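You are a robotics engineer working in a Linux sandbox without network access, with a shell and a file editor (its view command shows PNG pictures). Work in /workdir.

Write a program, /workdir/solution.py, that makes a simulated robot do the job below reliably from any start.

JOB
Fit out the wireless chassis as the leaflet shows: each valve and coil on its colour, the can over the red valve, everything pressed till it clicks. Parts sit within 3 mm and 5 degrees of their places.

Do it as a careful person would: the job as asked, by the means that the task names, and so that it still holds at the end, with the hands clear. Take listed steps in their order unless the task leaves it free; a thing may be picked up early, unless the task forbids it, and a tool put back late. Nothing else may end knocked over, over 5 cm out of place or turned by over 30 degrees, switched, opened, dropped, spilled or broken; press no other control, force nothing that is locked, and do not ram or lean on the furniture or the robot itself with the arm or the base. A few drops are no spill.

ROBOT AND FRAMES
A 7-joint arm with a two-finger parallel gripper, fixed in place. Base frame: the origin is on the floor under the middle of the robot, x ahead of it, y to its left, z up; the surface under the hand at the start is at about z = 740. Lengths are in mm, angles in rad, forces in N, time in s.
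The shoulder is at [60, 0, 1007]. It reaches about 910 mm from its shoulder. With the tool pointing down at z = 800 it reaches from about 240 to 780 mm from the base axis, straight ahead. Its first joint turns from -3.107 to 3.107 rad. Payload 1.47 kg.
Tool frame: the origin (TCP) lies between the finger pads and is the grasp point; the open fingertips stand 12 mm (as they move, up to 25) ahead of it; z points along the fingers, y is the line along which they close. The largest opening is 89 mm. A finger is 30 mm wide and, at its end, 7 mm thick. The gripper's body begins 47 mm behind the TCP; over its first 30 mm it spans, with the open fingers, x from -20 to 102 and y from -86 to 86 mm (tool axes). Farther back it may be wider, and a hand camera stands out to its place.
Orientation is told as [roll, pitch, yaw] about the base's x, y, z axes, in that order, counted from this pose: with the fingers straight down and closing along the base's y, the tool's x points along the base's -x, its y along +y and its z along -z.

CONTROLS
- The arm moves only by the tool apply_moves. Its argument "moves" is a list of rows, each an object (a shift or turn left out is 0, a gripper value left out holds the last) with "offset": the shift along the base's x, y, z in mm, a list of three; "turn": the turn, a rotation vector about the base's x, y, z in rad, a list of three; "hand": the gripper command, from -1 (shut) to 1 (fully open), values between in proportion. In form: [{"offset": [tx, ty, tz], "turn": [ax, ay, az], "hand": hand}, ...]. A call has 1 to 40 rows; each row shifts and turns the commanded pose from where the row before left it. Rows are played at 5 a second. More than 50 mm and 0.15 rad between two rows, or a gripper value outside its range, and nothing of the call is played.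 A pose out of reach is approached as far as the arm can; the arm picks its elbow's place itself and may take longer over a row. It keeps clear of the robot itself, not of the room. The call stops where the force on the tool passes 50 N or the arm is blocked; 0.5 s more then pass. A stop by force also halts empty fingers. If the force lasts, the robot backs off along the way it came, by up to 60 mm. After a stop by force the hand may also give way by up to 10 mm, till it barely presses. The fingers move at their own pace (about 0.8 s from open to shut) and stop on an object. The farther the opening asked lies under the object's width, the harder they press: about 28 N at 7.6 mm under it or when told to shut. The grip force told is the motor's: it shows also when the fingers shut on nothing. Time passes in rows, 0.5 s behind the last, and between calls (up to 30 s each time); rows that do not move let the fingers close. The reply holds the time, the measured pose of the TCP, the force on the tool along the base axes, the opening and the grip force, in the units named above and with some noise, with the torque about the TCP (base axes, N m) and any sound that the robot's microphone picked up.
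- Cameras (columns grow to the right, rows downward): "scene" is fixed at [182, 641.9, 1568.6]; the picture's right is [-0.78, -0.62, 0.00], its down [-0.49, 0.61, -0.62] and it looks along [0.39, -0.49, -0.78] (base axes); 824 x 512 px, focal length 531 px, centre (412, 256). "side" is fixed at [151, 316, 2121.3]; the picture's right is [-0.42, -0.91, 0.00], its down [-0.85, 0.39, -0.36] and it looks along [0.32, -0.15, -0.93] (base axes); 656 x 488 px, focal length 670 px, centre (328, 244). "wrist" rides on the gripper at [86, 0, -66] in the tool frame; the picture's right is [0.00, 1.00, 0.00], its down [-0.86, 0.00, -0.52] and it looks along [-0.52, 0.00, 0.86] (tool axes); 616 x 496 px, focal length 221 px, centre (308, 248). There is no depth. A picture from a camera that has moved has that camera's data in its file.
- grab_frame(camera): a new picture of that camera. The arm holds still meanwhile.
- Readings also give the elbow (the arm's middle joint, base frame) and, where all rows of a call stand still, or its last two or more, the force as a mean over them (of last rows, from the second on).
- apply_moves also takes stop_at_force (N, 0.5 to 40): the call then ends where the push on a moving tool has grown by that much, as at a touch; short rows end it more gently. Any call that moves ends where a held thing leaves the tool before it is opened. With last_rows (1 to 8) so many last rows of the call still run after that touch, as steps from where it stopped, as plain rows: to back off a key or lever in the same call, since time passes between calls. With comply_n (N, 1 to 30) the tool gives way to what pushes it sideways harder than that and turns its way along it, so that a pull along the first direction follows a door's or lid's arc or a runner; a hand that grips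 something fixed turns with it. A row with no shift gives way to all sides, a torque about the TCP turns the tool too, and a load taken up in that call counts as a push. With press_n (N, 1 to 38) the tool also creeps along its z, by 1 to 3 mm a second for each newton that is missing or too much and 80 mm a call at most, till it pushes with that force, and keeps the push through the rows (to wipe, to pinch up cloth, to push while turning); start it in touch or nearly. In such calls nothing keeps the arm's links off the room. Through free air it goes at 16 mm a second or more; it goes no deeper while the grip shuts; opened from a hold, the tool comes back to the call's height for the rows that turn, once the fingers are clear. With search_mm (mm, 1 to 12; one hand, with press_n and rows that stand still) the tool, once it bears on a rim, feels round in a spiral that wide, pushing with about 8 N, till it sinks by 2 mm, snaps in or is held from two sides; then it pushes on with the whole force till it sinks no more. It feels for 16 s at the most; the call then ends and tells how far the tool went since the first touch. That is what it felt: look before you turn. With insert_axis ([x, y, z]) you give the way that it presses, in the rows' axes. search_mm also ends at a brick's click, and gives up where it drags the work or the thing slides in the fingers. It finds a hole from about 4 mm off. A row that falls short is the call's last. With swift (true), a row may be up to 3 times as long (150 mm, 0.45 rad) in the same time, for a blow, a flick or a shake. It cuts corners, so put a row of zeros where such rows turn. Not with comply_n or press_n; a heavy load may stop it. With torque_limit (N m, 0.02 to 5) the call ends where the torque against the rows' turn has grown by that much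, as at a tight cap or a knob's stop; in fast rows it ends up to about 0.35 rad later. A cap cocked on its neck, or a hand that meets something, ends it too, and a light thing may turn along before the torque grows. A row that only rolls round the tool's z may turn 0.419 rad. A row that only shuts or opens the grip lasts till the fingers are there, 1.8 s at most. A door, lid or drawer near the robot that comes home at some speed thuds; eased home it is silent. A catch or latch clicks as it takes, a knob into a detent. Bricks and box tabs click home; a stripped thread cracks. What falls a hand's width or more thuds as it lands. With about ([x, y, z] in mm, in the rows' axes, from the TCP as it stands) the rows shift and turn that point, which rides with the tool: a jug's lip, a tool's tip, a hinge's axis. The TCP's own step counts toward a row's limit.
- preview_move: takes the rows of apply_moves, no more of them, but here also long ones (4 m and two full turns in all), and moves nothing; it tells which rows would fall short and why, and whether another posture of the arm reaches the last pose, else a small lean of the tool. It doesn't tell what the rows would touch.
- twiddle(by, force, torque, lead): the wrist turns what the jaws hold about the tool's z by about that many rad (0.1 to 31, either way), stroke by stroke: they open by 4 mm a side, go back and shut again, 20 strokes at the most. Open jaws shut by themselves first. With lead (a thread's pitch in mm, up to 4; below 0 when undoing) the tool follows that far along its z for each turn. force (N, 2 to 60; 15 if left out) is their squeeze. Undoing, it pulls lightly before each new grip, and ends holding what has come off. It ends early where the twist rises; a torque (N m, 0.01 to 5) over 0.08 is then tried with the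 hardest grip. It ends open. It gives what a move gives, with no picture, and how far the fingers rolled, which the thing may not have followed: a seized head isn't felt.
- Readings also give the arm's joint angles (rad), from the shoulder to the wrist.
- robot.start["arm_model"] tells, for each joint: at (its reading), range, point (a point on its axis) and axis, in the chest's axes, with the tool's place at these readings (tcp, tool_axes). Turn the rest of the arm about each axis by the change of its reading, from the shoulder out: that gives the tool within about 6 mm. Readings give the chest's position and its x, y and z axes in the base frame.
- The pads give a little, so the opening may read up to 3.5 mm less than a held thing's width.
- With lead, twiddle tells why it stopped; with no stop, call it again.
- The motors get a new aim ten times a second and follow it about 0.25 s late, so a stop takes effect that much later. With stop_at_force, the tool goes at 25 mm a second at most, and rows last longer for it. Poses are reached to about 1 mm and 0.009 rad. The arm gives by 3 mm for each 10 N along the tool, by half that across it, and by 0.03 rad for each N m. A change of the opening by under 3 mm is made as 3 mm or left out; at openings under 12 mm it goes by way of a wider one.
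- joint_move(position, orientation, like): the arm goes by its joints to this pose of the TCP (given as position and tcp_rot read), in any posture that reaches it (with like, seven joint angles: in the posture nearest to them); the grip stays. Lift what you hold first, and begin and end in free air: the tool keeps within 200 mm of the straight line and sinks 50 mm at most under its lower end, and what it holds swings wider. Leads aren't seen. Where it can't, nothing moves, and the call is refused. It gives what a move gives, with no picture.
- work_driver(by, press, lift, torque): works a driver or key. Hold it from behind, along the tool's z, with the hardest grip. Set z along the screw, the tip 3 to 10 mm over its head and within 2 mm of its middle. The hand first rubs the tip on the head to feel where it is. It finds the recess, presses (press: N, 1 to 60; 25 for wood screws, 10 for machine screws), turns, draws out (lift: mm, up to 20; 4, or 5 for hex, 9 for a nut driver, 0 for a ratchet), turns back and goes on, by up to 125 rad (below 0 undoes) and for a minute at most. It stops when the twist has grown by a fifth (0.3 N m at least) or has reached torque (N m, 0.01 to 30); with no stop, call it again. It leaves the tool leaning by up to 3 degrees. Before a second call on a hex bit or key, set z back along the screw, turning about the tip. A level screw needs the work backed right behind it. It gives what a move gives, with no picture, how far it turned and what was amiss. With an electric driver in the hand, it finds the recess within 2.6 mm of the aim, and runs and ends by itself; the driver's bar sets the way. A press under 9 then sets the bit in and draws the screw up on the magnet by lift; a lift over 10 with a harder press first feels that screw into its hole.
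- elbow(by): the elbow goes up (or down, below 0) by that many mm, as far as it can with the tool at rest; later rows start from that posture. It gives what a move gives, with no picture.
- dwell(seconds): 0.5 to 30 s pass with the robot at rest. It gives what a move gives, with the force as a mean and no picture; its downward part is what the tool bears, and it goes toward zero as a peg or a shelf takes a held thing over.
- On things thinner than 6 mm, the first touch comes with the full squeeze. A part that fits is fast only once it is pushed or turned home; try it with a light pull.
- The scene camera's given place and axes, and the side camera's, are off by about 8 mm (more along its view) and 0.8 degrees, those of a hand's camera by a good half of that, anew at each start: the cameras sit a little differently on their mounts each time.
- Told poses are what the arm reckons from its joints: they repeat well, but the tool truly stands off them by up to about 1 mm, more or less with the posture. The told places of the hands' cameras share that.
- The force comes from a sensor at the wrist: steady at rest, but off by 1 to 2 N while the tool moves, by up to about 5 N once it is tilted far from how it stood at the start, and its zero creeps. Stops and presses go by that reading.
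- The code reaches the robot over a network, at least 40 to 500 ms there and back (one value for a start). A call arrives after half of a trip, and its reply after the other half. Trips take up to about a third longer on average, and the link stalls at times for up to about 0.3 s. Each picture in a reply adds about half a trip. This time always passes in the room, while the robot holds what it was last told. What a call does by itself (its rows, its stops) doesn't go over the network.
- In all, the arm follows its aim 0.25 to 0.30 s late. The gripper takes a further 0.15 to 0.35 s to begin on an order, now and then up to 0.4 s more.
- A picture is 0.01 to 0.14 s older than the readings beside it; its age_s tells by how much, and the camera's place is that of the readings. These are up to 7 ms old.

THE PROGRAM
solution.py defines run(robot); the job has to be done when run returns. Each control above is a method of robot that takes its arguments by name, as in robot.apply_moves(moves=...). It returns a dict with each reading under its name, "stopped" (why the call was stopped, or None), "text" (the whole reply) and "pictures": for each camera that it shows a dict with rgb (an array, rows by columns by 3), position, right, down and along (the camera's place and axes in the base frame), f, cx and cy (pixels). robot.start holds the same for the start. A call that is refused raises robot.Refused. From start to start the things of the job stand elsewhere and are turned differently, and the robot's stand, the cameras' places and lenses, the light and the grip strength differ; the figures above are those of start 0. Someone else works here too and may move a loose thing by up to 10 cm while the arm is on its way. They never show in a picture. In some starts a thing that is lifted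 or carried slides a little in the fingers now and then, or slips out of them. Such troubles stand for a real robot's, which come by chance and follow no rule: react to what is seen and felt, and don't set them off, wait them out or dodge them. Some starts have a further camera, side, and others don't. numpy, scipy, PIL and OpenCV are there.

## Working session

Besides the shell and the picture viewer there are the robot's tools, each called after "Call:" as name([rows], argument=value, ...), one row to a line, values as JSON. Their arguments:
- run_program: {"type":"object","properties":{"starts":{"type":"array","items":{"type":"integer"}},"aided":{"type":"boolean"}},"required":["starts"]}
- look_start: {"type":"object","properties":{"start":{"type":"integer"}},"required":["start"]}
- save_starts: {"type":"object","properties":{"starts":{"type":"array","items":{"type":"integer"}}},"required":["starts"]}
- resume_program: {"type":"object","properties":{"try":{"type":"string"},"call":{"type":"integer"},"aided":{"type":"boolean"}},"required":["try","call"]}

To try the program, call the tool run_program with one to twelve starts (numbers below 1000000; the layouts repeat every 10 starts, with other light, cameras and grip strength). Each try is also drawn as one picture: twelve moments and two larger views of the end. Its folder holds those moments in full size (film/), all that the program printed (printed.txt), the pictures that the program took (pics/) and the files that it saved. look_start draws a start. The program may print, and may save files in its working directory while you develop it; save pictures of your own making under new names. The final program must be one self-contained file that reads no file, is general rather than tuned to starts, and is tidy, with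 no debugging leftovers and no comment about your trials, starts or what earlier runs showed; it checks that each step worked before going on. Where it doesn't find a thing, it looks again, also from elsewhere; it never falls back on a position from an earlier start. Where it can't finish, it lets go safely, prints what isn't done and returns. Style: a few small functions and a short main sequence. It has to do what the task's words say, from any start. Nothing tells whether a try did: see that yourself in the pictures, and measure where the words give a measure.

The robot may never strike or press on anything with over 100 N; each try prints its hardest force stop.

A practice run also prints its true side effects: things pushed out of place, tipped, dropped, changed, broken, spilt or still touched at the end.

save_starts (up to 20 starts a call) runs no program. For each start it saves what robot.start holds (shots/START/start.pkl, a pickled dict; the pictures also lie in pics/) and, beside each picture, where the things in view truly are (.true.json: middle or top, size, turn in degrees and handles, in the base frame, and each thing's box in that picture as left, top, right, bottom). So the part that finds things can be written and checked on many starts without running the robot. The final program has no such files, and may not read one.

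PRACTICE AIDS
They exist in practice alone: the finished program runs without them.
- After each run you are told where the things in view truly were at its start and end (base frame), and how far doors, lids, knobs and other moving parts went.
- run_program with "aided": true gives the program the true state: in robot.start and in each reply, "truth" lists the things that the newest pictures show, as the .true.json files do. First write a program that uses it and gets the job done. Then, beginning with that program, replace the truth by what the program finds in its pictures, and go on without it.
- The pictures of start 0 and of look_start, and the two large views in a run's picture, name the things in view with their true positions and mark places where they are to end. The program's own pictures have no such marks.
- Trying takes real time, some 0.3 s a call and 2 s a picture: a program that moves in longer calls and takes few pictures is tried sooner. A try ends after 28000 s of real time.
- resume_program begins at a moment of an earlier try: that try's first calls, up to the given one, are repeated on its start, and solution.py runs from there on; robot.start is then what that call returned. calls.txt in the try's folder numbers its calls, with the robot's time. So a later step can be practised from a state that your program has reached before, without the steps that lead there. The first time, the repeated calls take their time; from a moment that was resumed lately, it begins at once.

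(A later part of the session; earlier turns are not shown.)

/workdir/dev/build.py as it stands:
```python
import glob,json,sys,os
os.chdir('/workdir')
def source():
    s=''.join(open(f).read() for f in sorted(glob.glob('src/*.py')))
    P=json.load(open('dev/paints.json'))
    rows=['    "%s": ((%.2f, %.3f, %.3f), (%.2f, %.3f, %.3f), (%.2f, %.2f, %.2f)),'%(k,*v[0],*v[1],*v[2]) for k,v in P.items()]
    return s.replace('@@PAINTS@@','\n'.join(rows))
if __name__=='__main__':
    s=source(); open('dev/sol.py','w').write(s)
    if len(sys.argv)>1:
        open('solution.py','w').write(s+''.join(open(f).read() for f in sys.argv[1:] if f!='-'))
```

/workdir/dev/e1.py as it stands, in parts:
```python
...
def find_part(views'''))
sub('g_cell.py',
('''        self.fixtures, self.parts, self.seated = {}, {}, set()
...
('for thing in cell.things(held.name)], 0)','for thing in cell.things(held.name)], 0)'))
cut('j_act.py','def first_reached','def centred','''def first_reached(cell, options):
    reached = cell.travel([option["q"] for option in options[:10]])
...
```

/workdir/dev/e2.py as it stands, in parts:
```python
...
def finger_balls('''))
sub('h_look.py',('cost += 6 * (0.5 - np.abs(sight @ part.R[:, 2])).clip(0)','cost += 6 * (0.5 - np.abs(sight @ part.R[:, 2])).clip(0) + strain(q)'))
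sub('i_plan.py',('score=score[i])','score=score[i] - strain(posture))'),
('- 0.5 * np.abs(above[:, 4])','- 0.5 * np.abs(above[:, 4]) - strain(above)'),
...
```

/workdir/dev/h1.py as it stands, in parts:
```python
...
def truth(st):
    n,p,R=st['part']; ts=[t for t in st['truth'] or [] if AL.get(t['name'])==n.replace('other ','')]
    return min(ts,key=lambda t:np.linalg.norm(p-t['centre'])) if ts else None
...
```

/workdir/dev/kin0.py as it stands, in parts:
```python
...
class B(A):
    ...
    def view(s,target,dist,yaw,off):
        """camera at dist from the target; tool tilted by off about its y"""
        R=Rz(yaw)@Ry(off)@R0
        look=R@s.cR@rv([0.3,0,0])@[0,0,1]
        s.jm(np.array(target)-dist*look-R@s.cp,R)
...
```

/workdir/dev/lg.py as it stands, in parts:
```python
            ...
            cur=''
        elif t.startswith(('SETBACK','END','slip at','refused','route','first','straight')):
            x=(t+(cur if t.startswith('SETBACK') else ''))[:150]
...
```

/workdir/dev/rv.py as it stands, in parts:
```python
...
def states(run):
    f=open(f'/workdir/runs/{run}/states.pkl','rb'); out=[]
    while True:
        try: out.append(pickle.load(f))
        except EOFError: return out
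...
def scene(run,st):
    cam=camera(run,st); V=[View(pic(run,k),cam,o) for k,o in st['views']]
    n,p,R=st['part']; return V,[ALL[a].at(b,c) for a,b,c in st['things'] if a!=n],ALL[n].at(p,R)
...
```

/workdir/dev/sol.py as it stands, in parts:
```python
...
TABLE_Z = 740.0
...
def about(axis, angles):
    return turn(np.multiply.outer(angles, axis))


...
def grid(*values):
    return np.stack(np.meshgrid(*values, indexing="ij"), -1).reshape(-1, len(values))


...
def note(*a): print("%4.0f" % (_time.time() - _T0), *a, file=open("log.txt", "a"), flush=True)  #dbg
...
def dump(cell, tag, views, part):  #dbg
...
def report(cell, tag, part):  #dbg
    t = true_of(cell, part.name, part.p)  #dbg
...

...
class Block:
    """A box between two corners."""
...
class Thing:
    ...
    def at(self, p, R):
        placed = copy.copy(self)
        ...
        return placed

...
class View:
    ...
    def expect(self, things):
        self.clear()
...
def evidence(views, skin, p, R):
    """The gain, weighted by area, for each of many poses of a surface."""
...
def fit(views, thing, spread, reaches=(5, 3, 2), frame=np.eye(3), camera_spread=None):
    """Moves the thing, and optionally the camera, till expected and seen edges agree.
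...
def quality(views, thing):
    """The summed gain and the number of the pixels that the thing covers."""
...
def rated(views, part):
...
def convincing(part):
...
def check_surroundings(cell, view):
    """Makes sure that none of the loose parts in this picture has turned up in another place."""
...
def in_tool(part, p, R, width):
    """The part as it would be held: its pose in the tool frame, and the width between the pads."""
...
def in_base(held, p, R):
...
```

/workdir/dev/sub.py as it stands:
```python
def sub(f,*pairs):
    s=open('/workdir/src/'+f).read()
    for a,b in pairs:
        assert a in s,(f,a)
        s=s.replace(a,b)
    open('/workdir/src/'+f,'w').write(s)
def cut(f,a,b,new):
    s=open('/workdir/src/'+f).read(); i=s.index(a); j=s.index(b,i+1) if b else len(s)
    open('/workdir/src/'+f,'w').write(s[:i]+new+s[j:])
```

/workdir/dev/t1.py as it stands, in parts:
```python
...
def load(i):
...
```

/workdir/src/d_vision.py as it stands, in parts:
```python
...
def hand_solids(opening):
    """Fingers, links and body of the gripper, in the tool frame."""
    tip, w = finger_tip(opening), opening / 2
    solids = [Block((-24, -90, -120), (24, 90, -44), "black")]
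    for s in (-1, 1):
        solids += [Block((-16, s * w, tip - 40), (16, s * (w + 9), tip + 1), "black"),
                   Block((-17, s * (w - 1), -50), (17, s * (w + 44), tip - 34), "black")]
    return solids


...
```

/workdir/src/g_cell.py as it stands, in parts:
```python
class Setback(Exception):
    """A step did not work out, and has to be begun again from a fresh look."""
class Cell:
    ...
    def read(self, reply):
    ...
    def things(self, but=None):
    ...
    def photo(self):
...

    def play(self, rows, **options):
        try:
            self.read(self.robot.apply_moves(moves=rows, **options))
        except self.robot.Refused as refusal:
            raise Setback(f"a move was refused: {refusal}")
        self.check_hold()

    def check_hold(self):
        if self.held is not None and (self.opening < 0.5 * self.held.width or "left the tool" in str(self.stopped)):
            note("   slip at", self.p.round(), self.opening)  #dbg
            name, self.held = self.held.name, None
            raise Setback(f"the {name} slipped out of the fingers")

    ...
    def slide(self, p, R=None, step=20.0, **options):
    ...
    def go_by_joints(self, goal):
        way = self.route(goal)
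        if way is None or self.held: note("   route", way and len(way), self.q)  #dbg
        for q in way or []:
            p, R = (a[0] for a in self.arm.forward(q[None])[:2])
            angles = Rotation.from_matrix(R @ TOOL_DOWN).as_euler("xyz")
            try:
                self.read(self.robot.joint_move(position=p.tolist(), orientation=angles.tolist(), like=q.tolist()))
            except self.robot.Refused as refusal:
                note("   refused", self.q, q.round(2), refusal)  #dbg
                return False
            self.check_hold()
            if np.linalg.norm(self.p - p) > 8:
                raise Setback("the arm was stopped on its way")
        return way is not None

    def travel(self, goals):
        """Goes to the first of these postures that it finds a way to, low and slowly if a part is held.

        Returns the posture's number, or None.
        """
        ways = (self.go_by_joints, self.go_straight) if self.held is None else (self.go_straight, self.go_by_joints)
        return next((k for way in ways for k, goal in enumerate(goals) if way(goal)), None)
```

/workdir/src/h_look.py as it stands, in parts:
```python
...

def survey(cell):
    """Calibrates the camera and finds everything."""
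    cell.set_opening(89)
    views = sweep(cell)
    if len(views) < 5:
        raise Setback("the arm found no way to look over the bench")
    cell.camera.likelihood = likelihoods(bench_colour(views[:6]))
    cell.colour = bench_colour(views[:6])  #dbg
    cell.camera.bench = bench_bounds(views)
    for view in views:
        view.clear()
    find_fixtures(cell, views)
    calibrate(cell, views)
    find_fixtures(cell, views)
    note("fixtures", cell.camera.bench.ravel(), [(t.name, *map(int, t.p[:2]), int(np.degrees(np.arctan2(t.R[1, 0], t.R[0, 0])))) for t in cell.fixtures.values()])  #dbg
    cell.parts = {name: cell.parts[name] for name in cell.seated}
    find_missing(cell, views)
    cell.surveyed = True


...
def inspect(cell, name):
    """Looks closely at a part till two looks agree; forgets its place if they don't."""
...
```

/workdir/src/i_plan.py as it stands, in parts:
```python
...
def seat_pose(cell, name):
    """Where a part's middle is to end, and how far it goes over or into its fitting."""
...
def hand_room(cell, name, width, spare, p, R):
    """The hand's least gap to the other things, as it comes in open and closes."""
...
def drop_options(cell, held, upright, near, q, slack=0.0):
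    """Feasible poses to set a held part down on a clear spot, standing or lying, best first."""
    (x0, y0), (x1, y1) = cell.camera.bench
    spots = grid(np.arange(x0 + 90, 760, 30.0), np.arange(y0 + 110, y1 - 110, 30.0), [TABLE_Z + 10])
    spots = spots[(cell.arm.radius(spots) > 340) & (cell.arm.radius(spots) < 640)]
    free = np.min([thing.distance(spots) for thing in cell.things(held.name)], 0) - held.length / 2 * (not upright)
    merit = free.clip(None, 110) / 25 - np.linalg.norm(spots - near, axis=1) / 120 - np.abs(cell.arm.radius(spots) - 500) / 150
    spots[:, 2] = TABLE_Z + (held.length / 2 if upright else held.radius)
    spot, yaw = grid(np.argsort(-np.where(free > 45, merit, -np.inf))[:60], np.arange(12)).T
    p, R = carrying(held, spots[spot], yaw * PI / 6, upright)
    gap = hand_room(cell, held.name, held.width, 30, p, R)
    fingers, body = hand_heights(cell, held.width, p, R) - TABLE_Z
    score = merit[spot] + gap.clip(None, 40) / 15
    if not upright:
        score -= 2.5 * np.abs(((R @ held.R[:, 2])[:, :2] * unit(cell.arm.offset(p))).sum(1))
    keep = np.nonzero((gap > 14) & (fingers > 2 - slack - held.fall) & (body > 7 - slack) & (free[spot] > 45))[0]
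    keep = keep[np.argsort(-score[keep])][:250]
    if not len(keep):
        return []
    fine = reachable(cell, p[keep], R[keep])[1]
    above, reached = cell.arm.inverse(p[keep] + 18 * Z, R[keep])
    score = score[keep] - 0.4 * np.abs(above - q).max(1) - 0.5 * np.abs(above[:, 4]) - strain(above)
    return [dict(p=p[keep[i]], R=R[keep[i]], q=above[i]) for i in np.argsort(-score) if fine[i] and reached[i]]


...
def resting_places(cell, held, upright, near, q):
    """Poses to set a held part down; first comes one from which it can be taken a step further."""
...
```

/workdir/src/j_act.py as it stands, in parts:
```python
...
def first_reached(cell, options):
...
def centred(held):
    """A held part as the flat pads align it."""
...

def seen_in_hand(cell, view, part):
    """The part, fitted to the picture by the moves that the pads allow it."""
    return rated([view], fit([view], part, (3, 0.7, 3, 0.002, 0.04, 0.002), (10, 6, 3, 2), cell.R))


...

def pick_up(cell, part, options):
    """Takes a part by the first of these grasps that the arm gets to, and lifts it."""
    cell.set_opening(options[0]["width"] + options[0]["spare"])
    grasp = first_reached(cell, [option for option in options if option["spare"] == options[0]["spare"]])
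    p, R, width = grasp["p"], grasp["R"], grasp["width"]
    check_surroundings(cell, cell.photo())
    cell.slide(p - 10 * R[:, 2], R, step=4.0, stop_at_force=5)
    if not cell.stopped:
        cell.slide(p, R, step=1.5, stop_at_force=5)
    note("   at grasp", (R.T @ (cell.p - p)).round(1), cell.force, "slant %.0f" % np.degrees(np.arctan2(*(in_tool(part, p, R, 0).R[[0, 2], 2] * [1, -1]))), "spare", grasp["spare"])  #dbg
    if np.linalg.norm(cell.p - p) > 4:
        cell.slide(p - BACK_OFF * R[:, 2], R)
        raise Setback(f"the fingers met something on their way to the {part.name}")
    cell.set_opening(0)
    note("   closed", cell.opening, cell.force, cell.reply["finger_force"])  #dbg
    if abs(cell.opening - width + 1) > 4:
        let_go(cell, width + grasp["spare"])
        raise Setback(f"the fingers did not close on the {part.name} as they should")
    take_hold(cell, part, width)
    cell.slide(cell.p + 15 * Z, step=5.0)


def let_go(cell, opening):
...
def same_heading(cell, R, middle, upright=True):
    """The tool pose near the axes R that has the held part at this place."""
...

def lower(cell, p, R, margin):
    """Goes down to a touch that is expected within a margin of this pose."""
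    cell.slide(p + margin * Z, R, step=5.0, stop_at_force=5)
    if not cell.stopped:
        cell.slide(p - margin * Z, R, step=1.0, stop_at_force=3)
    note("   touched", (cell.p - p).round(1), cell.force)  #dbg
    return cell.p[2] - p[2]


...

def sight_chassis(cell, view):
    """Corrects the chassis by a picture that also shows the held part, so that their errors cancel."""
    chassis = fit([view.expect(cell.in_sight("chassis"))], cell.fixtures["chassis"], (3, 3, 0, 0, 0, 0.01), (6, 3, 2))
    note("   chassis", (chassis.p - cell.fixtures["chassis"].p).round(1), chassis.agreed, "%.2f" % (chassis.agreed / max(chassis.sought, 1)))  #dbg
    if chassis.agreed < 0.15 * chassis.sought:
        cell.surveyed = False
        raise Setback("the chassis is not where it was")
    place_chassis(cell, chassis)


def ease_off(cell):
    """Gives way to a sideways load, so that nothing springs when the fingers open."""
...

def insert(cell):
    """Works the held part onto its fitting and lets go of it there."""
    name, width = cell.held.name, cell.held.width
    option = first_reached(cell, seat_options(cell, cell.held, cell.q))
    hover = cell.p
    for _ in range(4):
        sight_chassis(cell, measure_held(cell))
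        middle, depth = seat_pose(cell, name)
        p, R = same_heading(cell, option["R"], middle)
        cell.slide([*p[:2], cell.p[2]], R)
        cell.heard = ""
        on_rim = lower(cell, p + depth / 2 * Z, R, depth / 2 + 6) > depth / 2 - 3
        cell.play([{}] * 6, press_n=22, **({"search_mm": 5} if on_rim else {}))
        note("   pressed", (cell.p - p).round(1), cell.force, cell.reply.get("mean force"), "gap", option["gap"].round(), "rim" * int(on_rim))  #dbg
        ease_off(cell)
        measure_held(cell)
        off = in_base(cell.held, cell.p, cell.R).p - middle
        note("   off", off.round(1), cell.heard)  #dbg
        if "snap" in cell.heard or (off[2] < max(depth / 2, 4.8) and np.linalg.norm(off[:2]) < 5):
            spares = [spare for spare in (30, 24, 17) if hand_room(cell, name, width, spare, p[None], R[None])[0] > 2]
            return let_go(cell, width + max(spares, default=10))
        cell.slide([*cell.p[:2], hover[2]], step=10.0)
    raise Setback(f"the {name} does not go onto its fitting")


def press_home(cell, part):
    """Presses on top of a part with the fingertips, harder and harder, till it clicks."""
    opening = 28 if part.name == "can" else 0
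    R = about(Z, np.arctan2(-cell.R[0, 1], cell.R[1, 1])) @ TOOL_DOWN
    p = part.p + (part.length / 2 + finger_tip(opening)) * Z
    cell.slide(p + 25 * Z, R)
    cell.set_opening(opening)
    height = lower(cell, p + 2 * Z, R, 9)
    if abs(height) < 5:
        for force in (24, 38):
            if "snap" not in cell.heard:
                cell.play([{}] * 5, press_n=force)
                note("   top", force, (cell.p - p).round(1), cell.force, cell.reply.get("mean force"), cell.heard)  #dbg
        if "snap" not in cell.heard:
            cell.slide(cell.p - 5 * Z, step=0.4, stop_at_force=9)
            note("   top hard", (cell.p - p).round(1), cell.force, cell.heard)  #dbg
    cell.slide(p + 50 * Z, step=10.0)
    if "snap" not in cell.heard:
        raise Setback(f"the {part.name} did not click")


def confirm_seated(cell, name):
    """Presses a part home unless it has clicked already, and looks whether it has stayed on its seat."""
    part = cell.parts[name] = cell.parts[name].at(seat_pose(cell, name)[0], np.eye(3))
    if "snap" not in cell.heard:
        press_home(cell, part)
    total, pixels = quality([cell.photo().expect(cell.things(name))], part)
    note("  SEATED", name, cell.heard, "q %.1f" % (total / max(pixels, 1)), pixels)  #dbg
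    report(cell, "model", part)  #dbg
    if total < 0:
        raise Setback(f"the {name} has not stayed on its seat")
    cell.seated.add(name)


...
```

```bash
cd /workdir/dev && cat > h4.py <<'E'
from h3 import *
if len(sys.argv)>2:
    old=sol.hand_solids
    def hs(o):
        s=old(o); s[0]=Block((-24,-90,-120),(23,90,-47),'black'); return s
    sol.hand_solids=hs
def hyps(view,part):
    R=view.hand.R; f=lambda p,spread,reaches: rated([view],fit([view],p,spread,reaches,R))
    near=f(part,(0.5,0.3,4,0,0.003,0),(10,6,3,2))
    moves=grid(np.arange(-16,17,4.),[0],np.arange(-8,37,4.),np.arange(-1.5,1.6,0.15))
    p,axes=part.p+moves[:,:3]@R.T,about(R[:,1],moves[:,3])@part.R
    k=evidence([view],part.skin,p,axes).argmax()
    free=(3,.7,3,.002,.05,.002)
    return near,f(part,free,(10,6,3,2)),f(part.at(p[k],axes[k]),free,(6,3,2))
out=[]
for d in sorted(glob.glob(f'/workdir/runs/{sys.argv[1]}')):
    run=d.split('/')[-1]
    for st in states(run):
        if st['tag'] not in('held','hand'): continue
        V,T,part=scene(run,st); v=V[0].expect(T); t=truth(st)
        if st['tag']=='held':
            held=in_tool(part,v.hand.p,v.hand.R,0); mis=(rated([v],fit([v],part,(0.5,0.3,4,0,0.003,0),(10,6,3,2),v.hand.R)).p-part.p)@v.hand.R; k=0; continue
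        k+=1
        if t is None: continue
        prior=in_base(held,v.hand.p+v.hand.R@mis,v.hand.R); H=hyps(v,prior)
        e=lambda h:(v.hand.R.T@(h.p-np.array(t['centre']))-mis,np.degrees(np.arccos(h.R[2,2].clip(-1,1)))-t['tilt'])
        out.append(dict(run=run[-2:],name=part.name,k=k,prior=e(prior),H=[(*e(h),h.total,h.pixels,h.agreed,h.sought) for h in H]))
pickle.dump(out,open('/tmp/h4_%s_%d.pkl'%(sys.argv[1][-4:-1],len(sys.argv)),'wb'))
E
export OMP_NUM_THREADS=1 OPENBLAS_NUM_THREADS=1; time (python3 h4.py "011_start2[0-4]" 1 > /tmp/k1.txt 2>&1 & python3 h4.py "011_start2[5-9]" 1 > /tmp/k2.txt 2>&1; wait); cat /tmp/k1.txt /tmp/k2.txt; cat > h5.py <<'E'
import pickle,glob,numpy as np
O=sum((pickle.load(open(f,'rb')) for f in sorted(glob.glob('/tmp/h4_*_3.pkl'))),[])
bad=lambda h:np.linalg.norm(h[0])+abs(h[1])*0.5
print(len(O))
for o in O:
    n=o['H'][0]; b=max(o['H'][1:],key=lambda h:h[4])
    if bad(n)>6 or (b[4]>1.25*n[4]+20):
        print(o['run'],o['name'][:8],o['k'],'pri %.0f'%bad(o['prior']),' | '.join('e%.0f q%.1f t%.0f a%d/%d'%(bad(h),h[2]/max(h[3],1),h[2]/1000,h[4],h[5]) for h in o['H']))
E
python3 h5.py
```

```text
346
20 green co 1 pri 46 e45 q-1.3 t-9 a62/521 | e42 q-1.2 t-8 a83/515 | e8 q2.8 t9 a167/411
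20 green co 2 pri 47 e46 q-1.4 t-9 a80/516 | e42 q-1.3 t-9 a92/511 | e2 q2.8 t8 a290/406
20 green co 3 pri 47 e46 q-1.3 t-9 a73/508 | e43 q-1.3 t-8 a79/508 | e3 q3.2 t9 a294/402
20 green co 4 pri 59 e58 q-2.1 t-14 a44/504 | e56 q-2.0 t-13 a113/526 | e16 q1.7 t5 a169/306
20 green co 5 pri 58 e57 q-2.1 t-14 a66/498 | e55 q-2.0 t-13 a86/503 | e9 q1.7 t5 a176/226
20 green co 6 pri 68 e67 q-1.2 t-8 a63/497 | e67 q-1.1 t-8 a92/520 | e38 q-0.1 t-0 a112/430
20 green co 7 pri 68 e67 q-1.8 t-12 a39/516 | e67 q-1.7 t-12 a48/531 | e59 q-0.6 t-3 a147/546
20 green co 8 pri 67 e67 q-1.3 t-9 a48/506 | e68 q-0.7 t-5 a99/533 | e62 q-0.4 t-2 a136/563
20 green co 9 pri 67 e66 q-0.9 t-6 a48/519 | e66 q-0.8 t-5 a58/558 | e10 q1.5 t7 a248/469
20 can 1 pri 1 e2 q3.1 t51 a188/732 | e3 q3.2 t53 a398/717 | e66 q3.6 t35 a94/411
21 small kn 1 pri 1 e2 q4.4 t11 a47/110 | e3 q4.5 t10 a92/109 | e19 q4.7 t9 a19/123
21 small kn 2 pri 1 e1 q4.5 t11 a70/131 | e4 q4.6 t11 a122/132 | e17 q4.8 t7 a46/185
21 other sm 2 pri 2 e2 q4.1 t10 a76/133 | e4 q4.1 t10 a117/133 | e19 q4.2 t7 a59/164
21 grey val 1 pri 8 e4 q4.7 t17 a97/294 | e2 q4.8 t18 a237/306 | e38 q5.8 t14 a63/280
21 can 1 pri 2 e2 q4.1 t46 a193/561 | e6 q4.3 t47 a304/487 | e39 q3.9 t40 a96/332
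22 large kn 1 pri 2 e1 q5.8 t22 a97/186 | e2 q5.9 t22 a160/189 | e13 q6.0 t22 a124/189
22 large kn 2 pri 2 e1 q4.7 t18 a97/190 | e3 q4.8 t18 a169/190 | e18 q5.1 t17 a79/190
22 small kn 1 pri 1 e1 q4.4 t10 a52/129 | e5 q4.6 t10 a109/133 | e59 q4.6 t9 a42/129
22 small kn 2 pri 2 e2 q4.5 t10 a52/124 | e5 q4.7 t10 a118/132 | e46 q4.7 t10 a78/125
22 other sm 1 pri 1 e1 q4.6 t10 a52/125 | e3 q4.7 t10 a103/127 | e61 q4.8 t9 a17/129
22 other sm 2 pri 1 e2 q4.7 t11 a56/127 | e4 q4.8 t10 a103/129 | e17 q4.9 t8 a57/165
22 orange c 1 pri 4 e3 q3.6 t14 a113/252 | e4 q3.6 t14 a203/285 | e44 q3.7 t12 a111/365
22 green co 2 pri 2 e2 q2.6 t16 a147/465 | e2 q2.9 t17 a336/456 | e32 q3.3 t14 a68/304
22 grey val 1 pri 6 e5 q4.7 t13 a80/256 | e2 q5.0 t16 a182/256 | e24 q5.9 t15 a80/272
22 slim val 1 pri 7 e7 q2.3 t9 a140/218 | e5 q2.3 t9 a178/227 | e60 q3.3 t8 a24/226
22 large va 1 pri 2 e2 q2.7 t13 a80/228 | e2 q2.8 t13 a102/224 | e31 q4.1 t13 a136/242
22 can 1 pri 1 e1 q3.4 t43 a172/559 | e5 q3.6 t46 a282/464 | e25 q3.4 t37 a186/526
22 can 2 pri 9 e8 q4.5 t51 a103/536 | e8 q4.9 t54 a183/602 | e26 q2.5 t11 a185/698
23 small kn 1 pri 1 e1 q4.7 t10 a64/125 | e4 q4.8 t10 a109/127 | e58 q4.9 t9 a40/131
23 small kn 2 pri 1 e2 q4.6 t10 a57/129 | e4 q4.7 t10 a111/129 | e49 q4.7 t10 a80/123
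23 other sm 1 pri 1 e1 q1.4 t3 a56/132 | e4 q1.6 t4 a122/133 | e51 q2.6 t3 a27/139
23 can 1 pri 14 e14 q3.1 t18 a106/618 | e14 q3.1 t18 a106/642 | e51 q3.7 t20 a50/304
23 can 2 pri 14 e14 q3.2 t18 a114/611 | e14 q3.3 t19 a105/641 | e45 q3.6 t25 a101/283
23 can 3 pri 14 e15 q2.8 t16 a80/619 | e14 q2.8 t16 a97/628 | e50 q4.1 t24 a112/304
23 can 1 pri 1 e2 q5.0 t64 a151/588 | e6 q5.1 t66 a281/494 | e52 q5.2 t50 a73/381
24 large va 1 pri 6 e6 q2.3 t16 a62/263 | e5 q3.1 t19 a116/260 | e49 q3.1 t16 a117/356
24 can 1 pri 2 e2 q1.3 t12 a310/694 | e3 q1.3 t12 a425/689 | e53 q1.8 t16 a99/435
24 can 1 pri 1 e2 q4.0 t73 a198/702 | e2 q4.2 t77 a352/693 | e26 q3.6 t63 a96/259
24 can 2 pri 14 e14 q4.2 t66 a134/664 | e15 q4.5 t66 a239/707 | e33 q3.3 t49 a86/485
25 can 1 pri 3 e3 q2.9 t26 a325/681 | e4 q3.0 t26 a454/680 | e68 q2.1 t16 a79/418
26 small kn 1 pri 2 e2 q3.9 t10 a70/146 | e4 q4.1 t10 a126/139 | e59 q4.2 t9 a43/143
26 small kn 2 pri 3 e2 q3.9 t10 a47/132 | e7 q3.7 t10 a80/128 | e16 q4.2 t8 a67/150
26 other sm 1 pri 2 e1 q4.5 t11 a69/139 | e3 q4.6 t11 a123/141 | e9 q4.7 t11 a34/146
26 other sm 2 pri 3 e1 q4.5 t11 a57/140 | e3 q4.6 t11 a118/141 | e50 q4.6 t10 a67/130
26 slim val 1 pri 2 e3 q1.5 t4 a85/189 | e4 q1.6 t4 a141/188 | e41 q1.4 t3 a63/211
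26 large va 1 pri 4 e4 q4.1 t46 a105/392 | e3 q4.5 t47 a174/392 | e34 q4.2 t42 a115/457
26 can 1 pri 2 e2 q4.4 t21 a189/559 | e7 q4.9 t22 a311/522 | e52 q4.5 t21 a86/241
26 can 2 pri 4 e5 q3.6 t43 a232/571 | e3 q3.8 t43 a315/613 | e41 q2.3 t28 a79/408
27 other sm 2 pri 1 e1 q3.1 t9 a27/110 | e4 q3.1 t9 a36/111 | e25 q3.4 t6 a54/164
27 large va 1 pri 2 e1 q4.1 t26 a98/225 | e4 q4.3 t26 a147/229 | e29 q4.8 t21 a55/233
27 can 1 pri 1 e1 q0.8 t8 a247/599 | e4 q0.9 t9 a349/592 | e55 q1.7 t21 a158/477
27 can 1 pri 1 e1 q3.7 t65 a88/719 | e3 q4.0 t68 a338/681 | e39 q3.3 t54 a34/151
28 small kn 1 pri 1 e2 q4.6 t12 a62/135 | e5 q4.8 t12 a121/137 | e10 q4.9 t11 a46/138
28 small kn 2 pri 1 e1 q4.5 t11 a59/136 | e4 q4.6 t11 a125/134 | e27 q4.8 t7 a42/173
28 other sm 1 pri 2 e1 q4.1 t8 a45/143 | e2 q4.1 t8 a126/139 | e41 q4.3 t8 a126/161
28 other sm 1 pri 2 e2 q4.1 t10 a55/122 | e4 q4.2 t10 a105/129 | e6 q4.2 t10 a92/127
28 other sm 2 pri 2 e2 q4.6 t12 a44/122 | e5 q4.7 t11 a103/126 | e19 q4.8 t9 a41/125
28 large va 1 pri 2 e1 q2.6 t14 a115/292 | e5 q2.7 t15 a173/325 | e30 q3.3 t13 a91/336
28 can 1 pri 2 e2 q3.3 t40 a133/633 | e6 q3.4 t42 a407/608 | e57 q2.7 t25 a53/253
28 can 2 pri 5 e7 q4.2 t62 a270/729 | e8 q4.3 t62 a347/719 | e38 q3.4 t39 a52/375
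29 can 1 pri 2 e1 q-0.0 t-0 a203/576 | e4 q0.1 t1 a313/566 | e52 q1.8 t19 a66/483
29 can 1 pri 1 e1 q2.9 t30 a136/574 | e6 q3.0 t31 a323/543 | e56 q2.7 t25 a88/337
29 can 4 pri 6 e6 q5.0 t64 a232/615 | e7 q5.0 t64 a249/627 | e17 q3.9 t27 a104/658
29 can 5 pri 7 e6 q2.6 t21 a168/560 | e6 q2.6 t21 a187/556 | e16 q2.7 t21 a158/472
29 can 6 pri 9 e10 q5.2 t63 a200/544 | e11 q5.1 t63 a219/545 | e10 q5.5 t63 a211/536
real	0m52.550s
user	1m37.508s
sys	0m4.056s
```

```bash
cd /workdir/dev && cat > e3.py <<'E'
from sub import *
sub('d_vision.py',('Block((-24, -90, -120), (24, 90, -44), "black")','Block((-24, -90, -120), (23, 90, -47), "black")'))
cut('g_cell.py','    def play(self','    def check_hold','''    def call(self, control, **arguments):
        try:
            self.read(control(**arguments))
        except self.robot.Refused as refusal:
            note("   refused", self.q, arguments if "moves" not in arguments else "", refusal)  #dbg
            return False
        self.check_hold()
        return True

    def play(self, rows, **options):
        if not self.call(self.robot.apply_moves, moves=rows, **options):
            raise Setback("a move was refused")

''')
cut('g_cell.py','''            try:
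                self.read(self.robot.joint_move''','''            if np.linalg.norm(self.p - p) > 8''','''            if not self.call(self.robot.joint_move, position=p.tolist(), orientation=angles.tolist(), like=q.tolist()):
                return False
''')
cut('g_cell.py','        ways = (self.go_by_joints',None,'''        ways = (self.go_by_joints, self.go_straight) if self.held is None else (self.go_straight, self.go_by_joints)
        for stuck in (False, True) if len(goals) else ():
            if stuck:
                self.slide(self.p + 40 * Z * (self.p[2] < TABLE_Z + 250), step=5.0, stop_at_force=5)
            if abs(self.q[2]) > 0.3:
                before = self.q, self.p  #dbg
                self.call(self.robot.elbow, by=200)
                note("   elbow", before[0].round(2), self.q.round(2), (self.p - before[1]).round(1))  #dbg
            for way, k in itertools.product(ways, range(len(goals))):
                if way(goals[k]):
                    return k
        return None
''')
cut('j_act.py','def seen_in_hand','def pick_up','''def seen_in_hand(view, part):
    """The held part fitted to a picture: slid down a little at most, unless another hold suits far better."""
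    R = view.hand.R
    moves = grid(np.arange(-16, 17, 4.0), [0], np.arange(-8, 37, 4.0), np.arange(-1.5, 1.6, 0.15))
    p, axes = part.p + moves[:, :3] @ R.T, about(R[:, 1], moves[:, 3]) @ part.R
    k = evidence([view], part.skin, p, axes).argmax()
    near = rated([view], fit([view], part, (0.5, 0.3, 4, 0, 0.003, 0), (10, 6, 3, 2), R))
    others = [rated([view], fit([view], guess, (3, 0.7, 3, 0, 0.05, 0), (10, 6, 3, 2), R))
              for guess in (part, part.at(p[k], axes[k]))]
    better = [other for other in others
              if convincing(other) and other.total > 1.15 * near.total and other.agreed > 1.3 * near.agreed]
    return max(better, key=lambda other: other.total, default=near)


def take_hold(cell, part, width):
    """Notes where the part sits in the shut fingers, and by how much a single picture misjudges that."""
    cell.held = centred(in_tool(cell.parts.pop(part.name), cell.p, cell.R, width))
    part, view = in_base(cell.held, cell.p, cell.R), cell.photo().expect(cell.things())
    report(cell, "  held", part); dump(cell, "held", [view], part)  #dbg
    cell.misjudged = ((seen_in_hand(view, part).p - part.p) @ cell.R).clip(-3, 3)
    note("     misjudged", cell.misjudged.round(1))  #dbg


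def measure_held(cell):
    """Looks how the part has slid in the fingers; returns the picture."""
    view, p = cell.photo().expect(cell.things()), cell.p + cell.R @ cell.misjudged
    part = seen_in_hand(view, in_base(cell.held, p, cell.R))
    before = cell.held  #dbg
    if part.total > 0:
        cell.held = in_tool(part, p, cell.R, cell.held.width)
    cell.held.total = part.total
    report(cell, "in hand", part.at(part.p - cell.R @ cell.misjudged, part.R)); dump(cell, "hand", [view], part)  #dbg
    note("     slid", (cell.held.p - before.p).round(1), np.degrees(np.cross(before.R[:, 2], cell.held.R[:, 2])[1]).round(1), cell.opening)  #dbg
    return view


def carry(cell, options):
    """Takes the held part to one of the options for it, planning anew if it has slid far on the way.

    Returns the option, the place of the part's middle there, and a picture.
    """
    for _ in range(3):
        planned, option = cell.held, first_reached(cell, options(cell, cell.held, cell.q))
        view = measure_held(cell)
        if np.linalg.norm(cell.held.p - planned.p) < 7 and cell.held.R[:, 2] @ planned.R[:, 2] > 0.995:
            return option, in_base(planned, option["p"], option["R"]).p, view
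    raise Setback(f"the {cell.held.name} keeps sliding in the fingers")


''')
cut('j_act.py','def lower(','def sight_chassis','''def lower(cell, p, R, above):
    """Goes down to a touch that is expected at this pose or a little above it; returns how far above."""
    cell.slide(p + above * Z, R, step=5.0, stop_at_force=5)
    for attempt in range(4):
        before = cell.p[2]
        cell.slide(p - 12 * Z, R, step=1.0, stop_at_force=3)
        note("   touched", (cell.p - p).round(1), cell.force)  #dbg
        if cell.p[2] < p[2] + 3 or (attempt and before - cell.p[2] < 1.5):
            break
    return cell.p[2] - p[2]


def put_down(cell, upright):
    """Sets the held part on a clear spot of the bench, standing or lying."""
    spot, middle, view = carry(cell, lambda cell, held, q: resting_places(cell, held, upright, cell.p, q))
    check_surroundings(cell, view)
    lower(cell, *same_heading(cell, spot["R"], middle, upright), 10)
    let_go(cell, cell.held.width + 30)


''')
sub('i_plan.py',('np.linalg.norm(spots - near, axis=1) / 120','np.linalg.norm((spots - near)[:, :2], axis=1) / 120'))
cut('j_act.py','def insert(','def press_home','''def insert(cell):
    """Works the held part onto its fitting and lets go of it there."""
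    name, width = cell.held.name, cell.held.width
    for _ in range(4):
        option, _, view = carry(cell, seat_options)
        if cell.held.total <= 0:
            raise Setback(f"the {name} does not sit in the fingers as it should")
        sight_chassis(cell, view)
        hover, (middle, depth) = cell.p[2], seat_pose(cell, name)
        p, R = same_heading(cell, option["R"], middle)
        cell.slide([*p[:2], hover], R)
        cell.heard = ""
        on_rim = lower(cell, p, R, depth + 6) > depth - 3
        cell.play([{}] * 6, press_n=22, **({"search_mm": 5} if on_rim else {}))
        note("   pressed", (cell.p - p).round(1), cell.force, cell.reply.get("mean force"), "gap", option["gap"].round(), "rim" * int(on_rim))  #dbg
        ease_off(cell)
        measure_held(cell)
        off = in_base(cell.held, cell.p, cell.R).p - middle
        note("   off", off.round(1), cell.heard)  #dbg
        if "snap" in cell.heard or (off[2] < max(depth / 2, 4.8) and np.linalg.norm(off[:2]) < 12):
            spares = [spare for spare in (30, 24, 17) if hand_room(cell, name, width, spare, p[None], R[None])[0] > 2]
            return let_go(cell, width + max(spares, default=10))
        cell.slide([*cell.p[:2], hover], step=10.0)
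    raise Setback(f"the {name} does not go onto its fitting")


''')
sub('j_act.py',('''    height = lower(cell, p + 2 * Z, R, 9)
    if abs(height) < 5:''','''    if -4 < lower(cell, p, R, 11) < 7:'''))
E
python3 e3.py && python3 build.py - && sed -i "s/'first','straight'/'first','straight','elbowX'/" lg.py && grep -h "  chassis" ../runs/011*/log.txt | awk '{print $NF}' | sort -n | head -8 | tr '\n' ' '; grep -h SEATED ../runs/011*/log.txt | awk '{print $(NF-1), $3}' | sort -n | head -8 | tr '\n' ';';  grep -h " near " ../runs/011*/log.txt | cut -c6- | sed 's/  */ /g' | tr '\n' ';' | cut -c1-1500
```

```text
0.30 0.34 0.34 0.34 0.35 0.36 0.36 0.37 0.4 green;0.7 large;0.7 large;0.7 large;0.8 slim;0.9 slim;1.0 large;1.1 slim; near {'green coil': (0.7, 3714)}; near {'can': (-1.8, 418)}; near {'red valve': (0.0, 1048)}; near {'gold valve': (-0.5, 887)}; near {'slim valve': (-1.8, 6293)}; near {'can': (0.5, 10571)}; near {'can': (0.6, 10204)}; near {'slim valve': (-2.4, 6202)}; near {'green coil': (0.4, 3654)}; near {'large valve': (1.0, 5183)}; near {'small knob': (-5.3, 2045)}; near {'can': (0.5, 407)}; near {'can': (0.3, 3353)}; near {'red valve': (0.6, 911)}; near {'red valve': (-3.8, 502)}; near {'red valve': (0.9, 562)}; near {'large valve': (-0.5, 403)}; near {'gold valve': (0.9, 6363)}; near {'gold valve': (-0.4, 2481)}; near {'can': (-0.3, 2153)}; near {'can': (0.9, 1620)}; near {'can': (-0.8, 448)}; near {'can': (-0.1, 887)}; near {'red valve': (-2.9, 369)};
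```

```bash
cd /workdir/dev && cat > e4.py <<'E'
from sub import *
sub('h_look.py',('''def survey(cell):''','''def absent(part):
    return part.total < -0.5 * part.pixels


def survey(cell):'''))
sub('j_act.py',('''    if part.total > 0:
        cell.held = in_tool(part, p, cell.R, cell.held.width)
    cell.held.total = part.total
''','''    cell.held = in_tool(part, p, cell.R, cell.held.width)
'''),('if cell.held.total <= 0:','if absent(cell.held):'),
('''    total, pixels = quality([cell.photo().expect(cell.things(name))], part)
    note("  SEATED", name, cell.heard, "q %.1f" % (total / max(pixels, 1)), pixels)  #dbg
    report(cell, "model", part)  #dbg
    if total < 0:
        raise Setback(f"the {name} has not stayed on its seat")
    cell.seated.add(name)
''','''    if rated([cell.photo().expect(cell.things(name))], part).total < 0:
        inspect(cell, name)
        if name not in cell.parts or np.linalg.norm(cell.parts[name].p - part.p) > 7:
            raise Setback(f"the {name} has not stayed on its seat")
    note("  SEATED", name, cell.heard, "q %.1f" % (part.total / max(part.pixels, 1)), part.pixels)  #dbg
    report(cell, "model", part)  #dbg
    cell.parts[name] = part
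    cell.seated.add(name)
'''))
E
python3 e4.py && python3 build.py - && cat > ver.py <<'E'
import sys,glob,json,os
for d in sorted(glob.glob(f'/workdir/runs/{sys.argv[1]}_start*')): print(d, os.listdir(d)); break
E
python3 ver.py 011; cat ../runs/011_start20/printed.txt | head -5
```

```text
/workdir/runs/011_start20 ['log.txt', 'film', 'calls.txt', 'solution.py', 'printed.txt', 'pics', 'film.png', 'states.pkl']
Setback: the green coil does not go onto its fitting.
All parts are pressed home.
```

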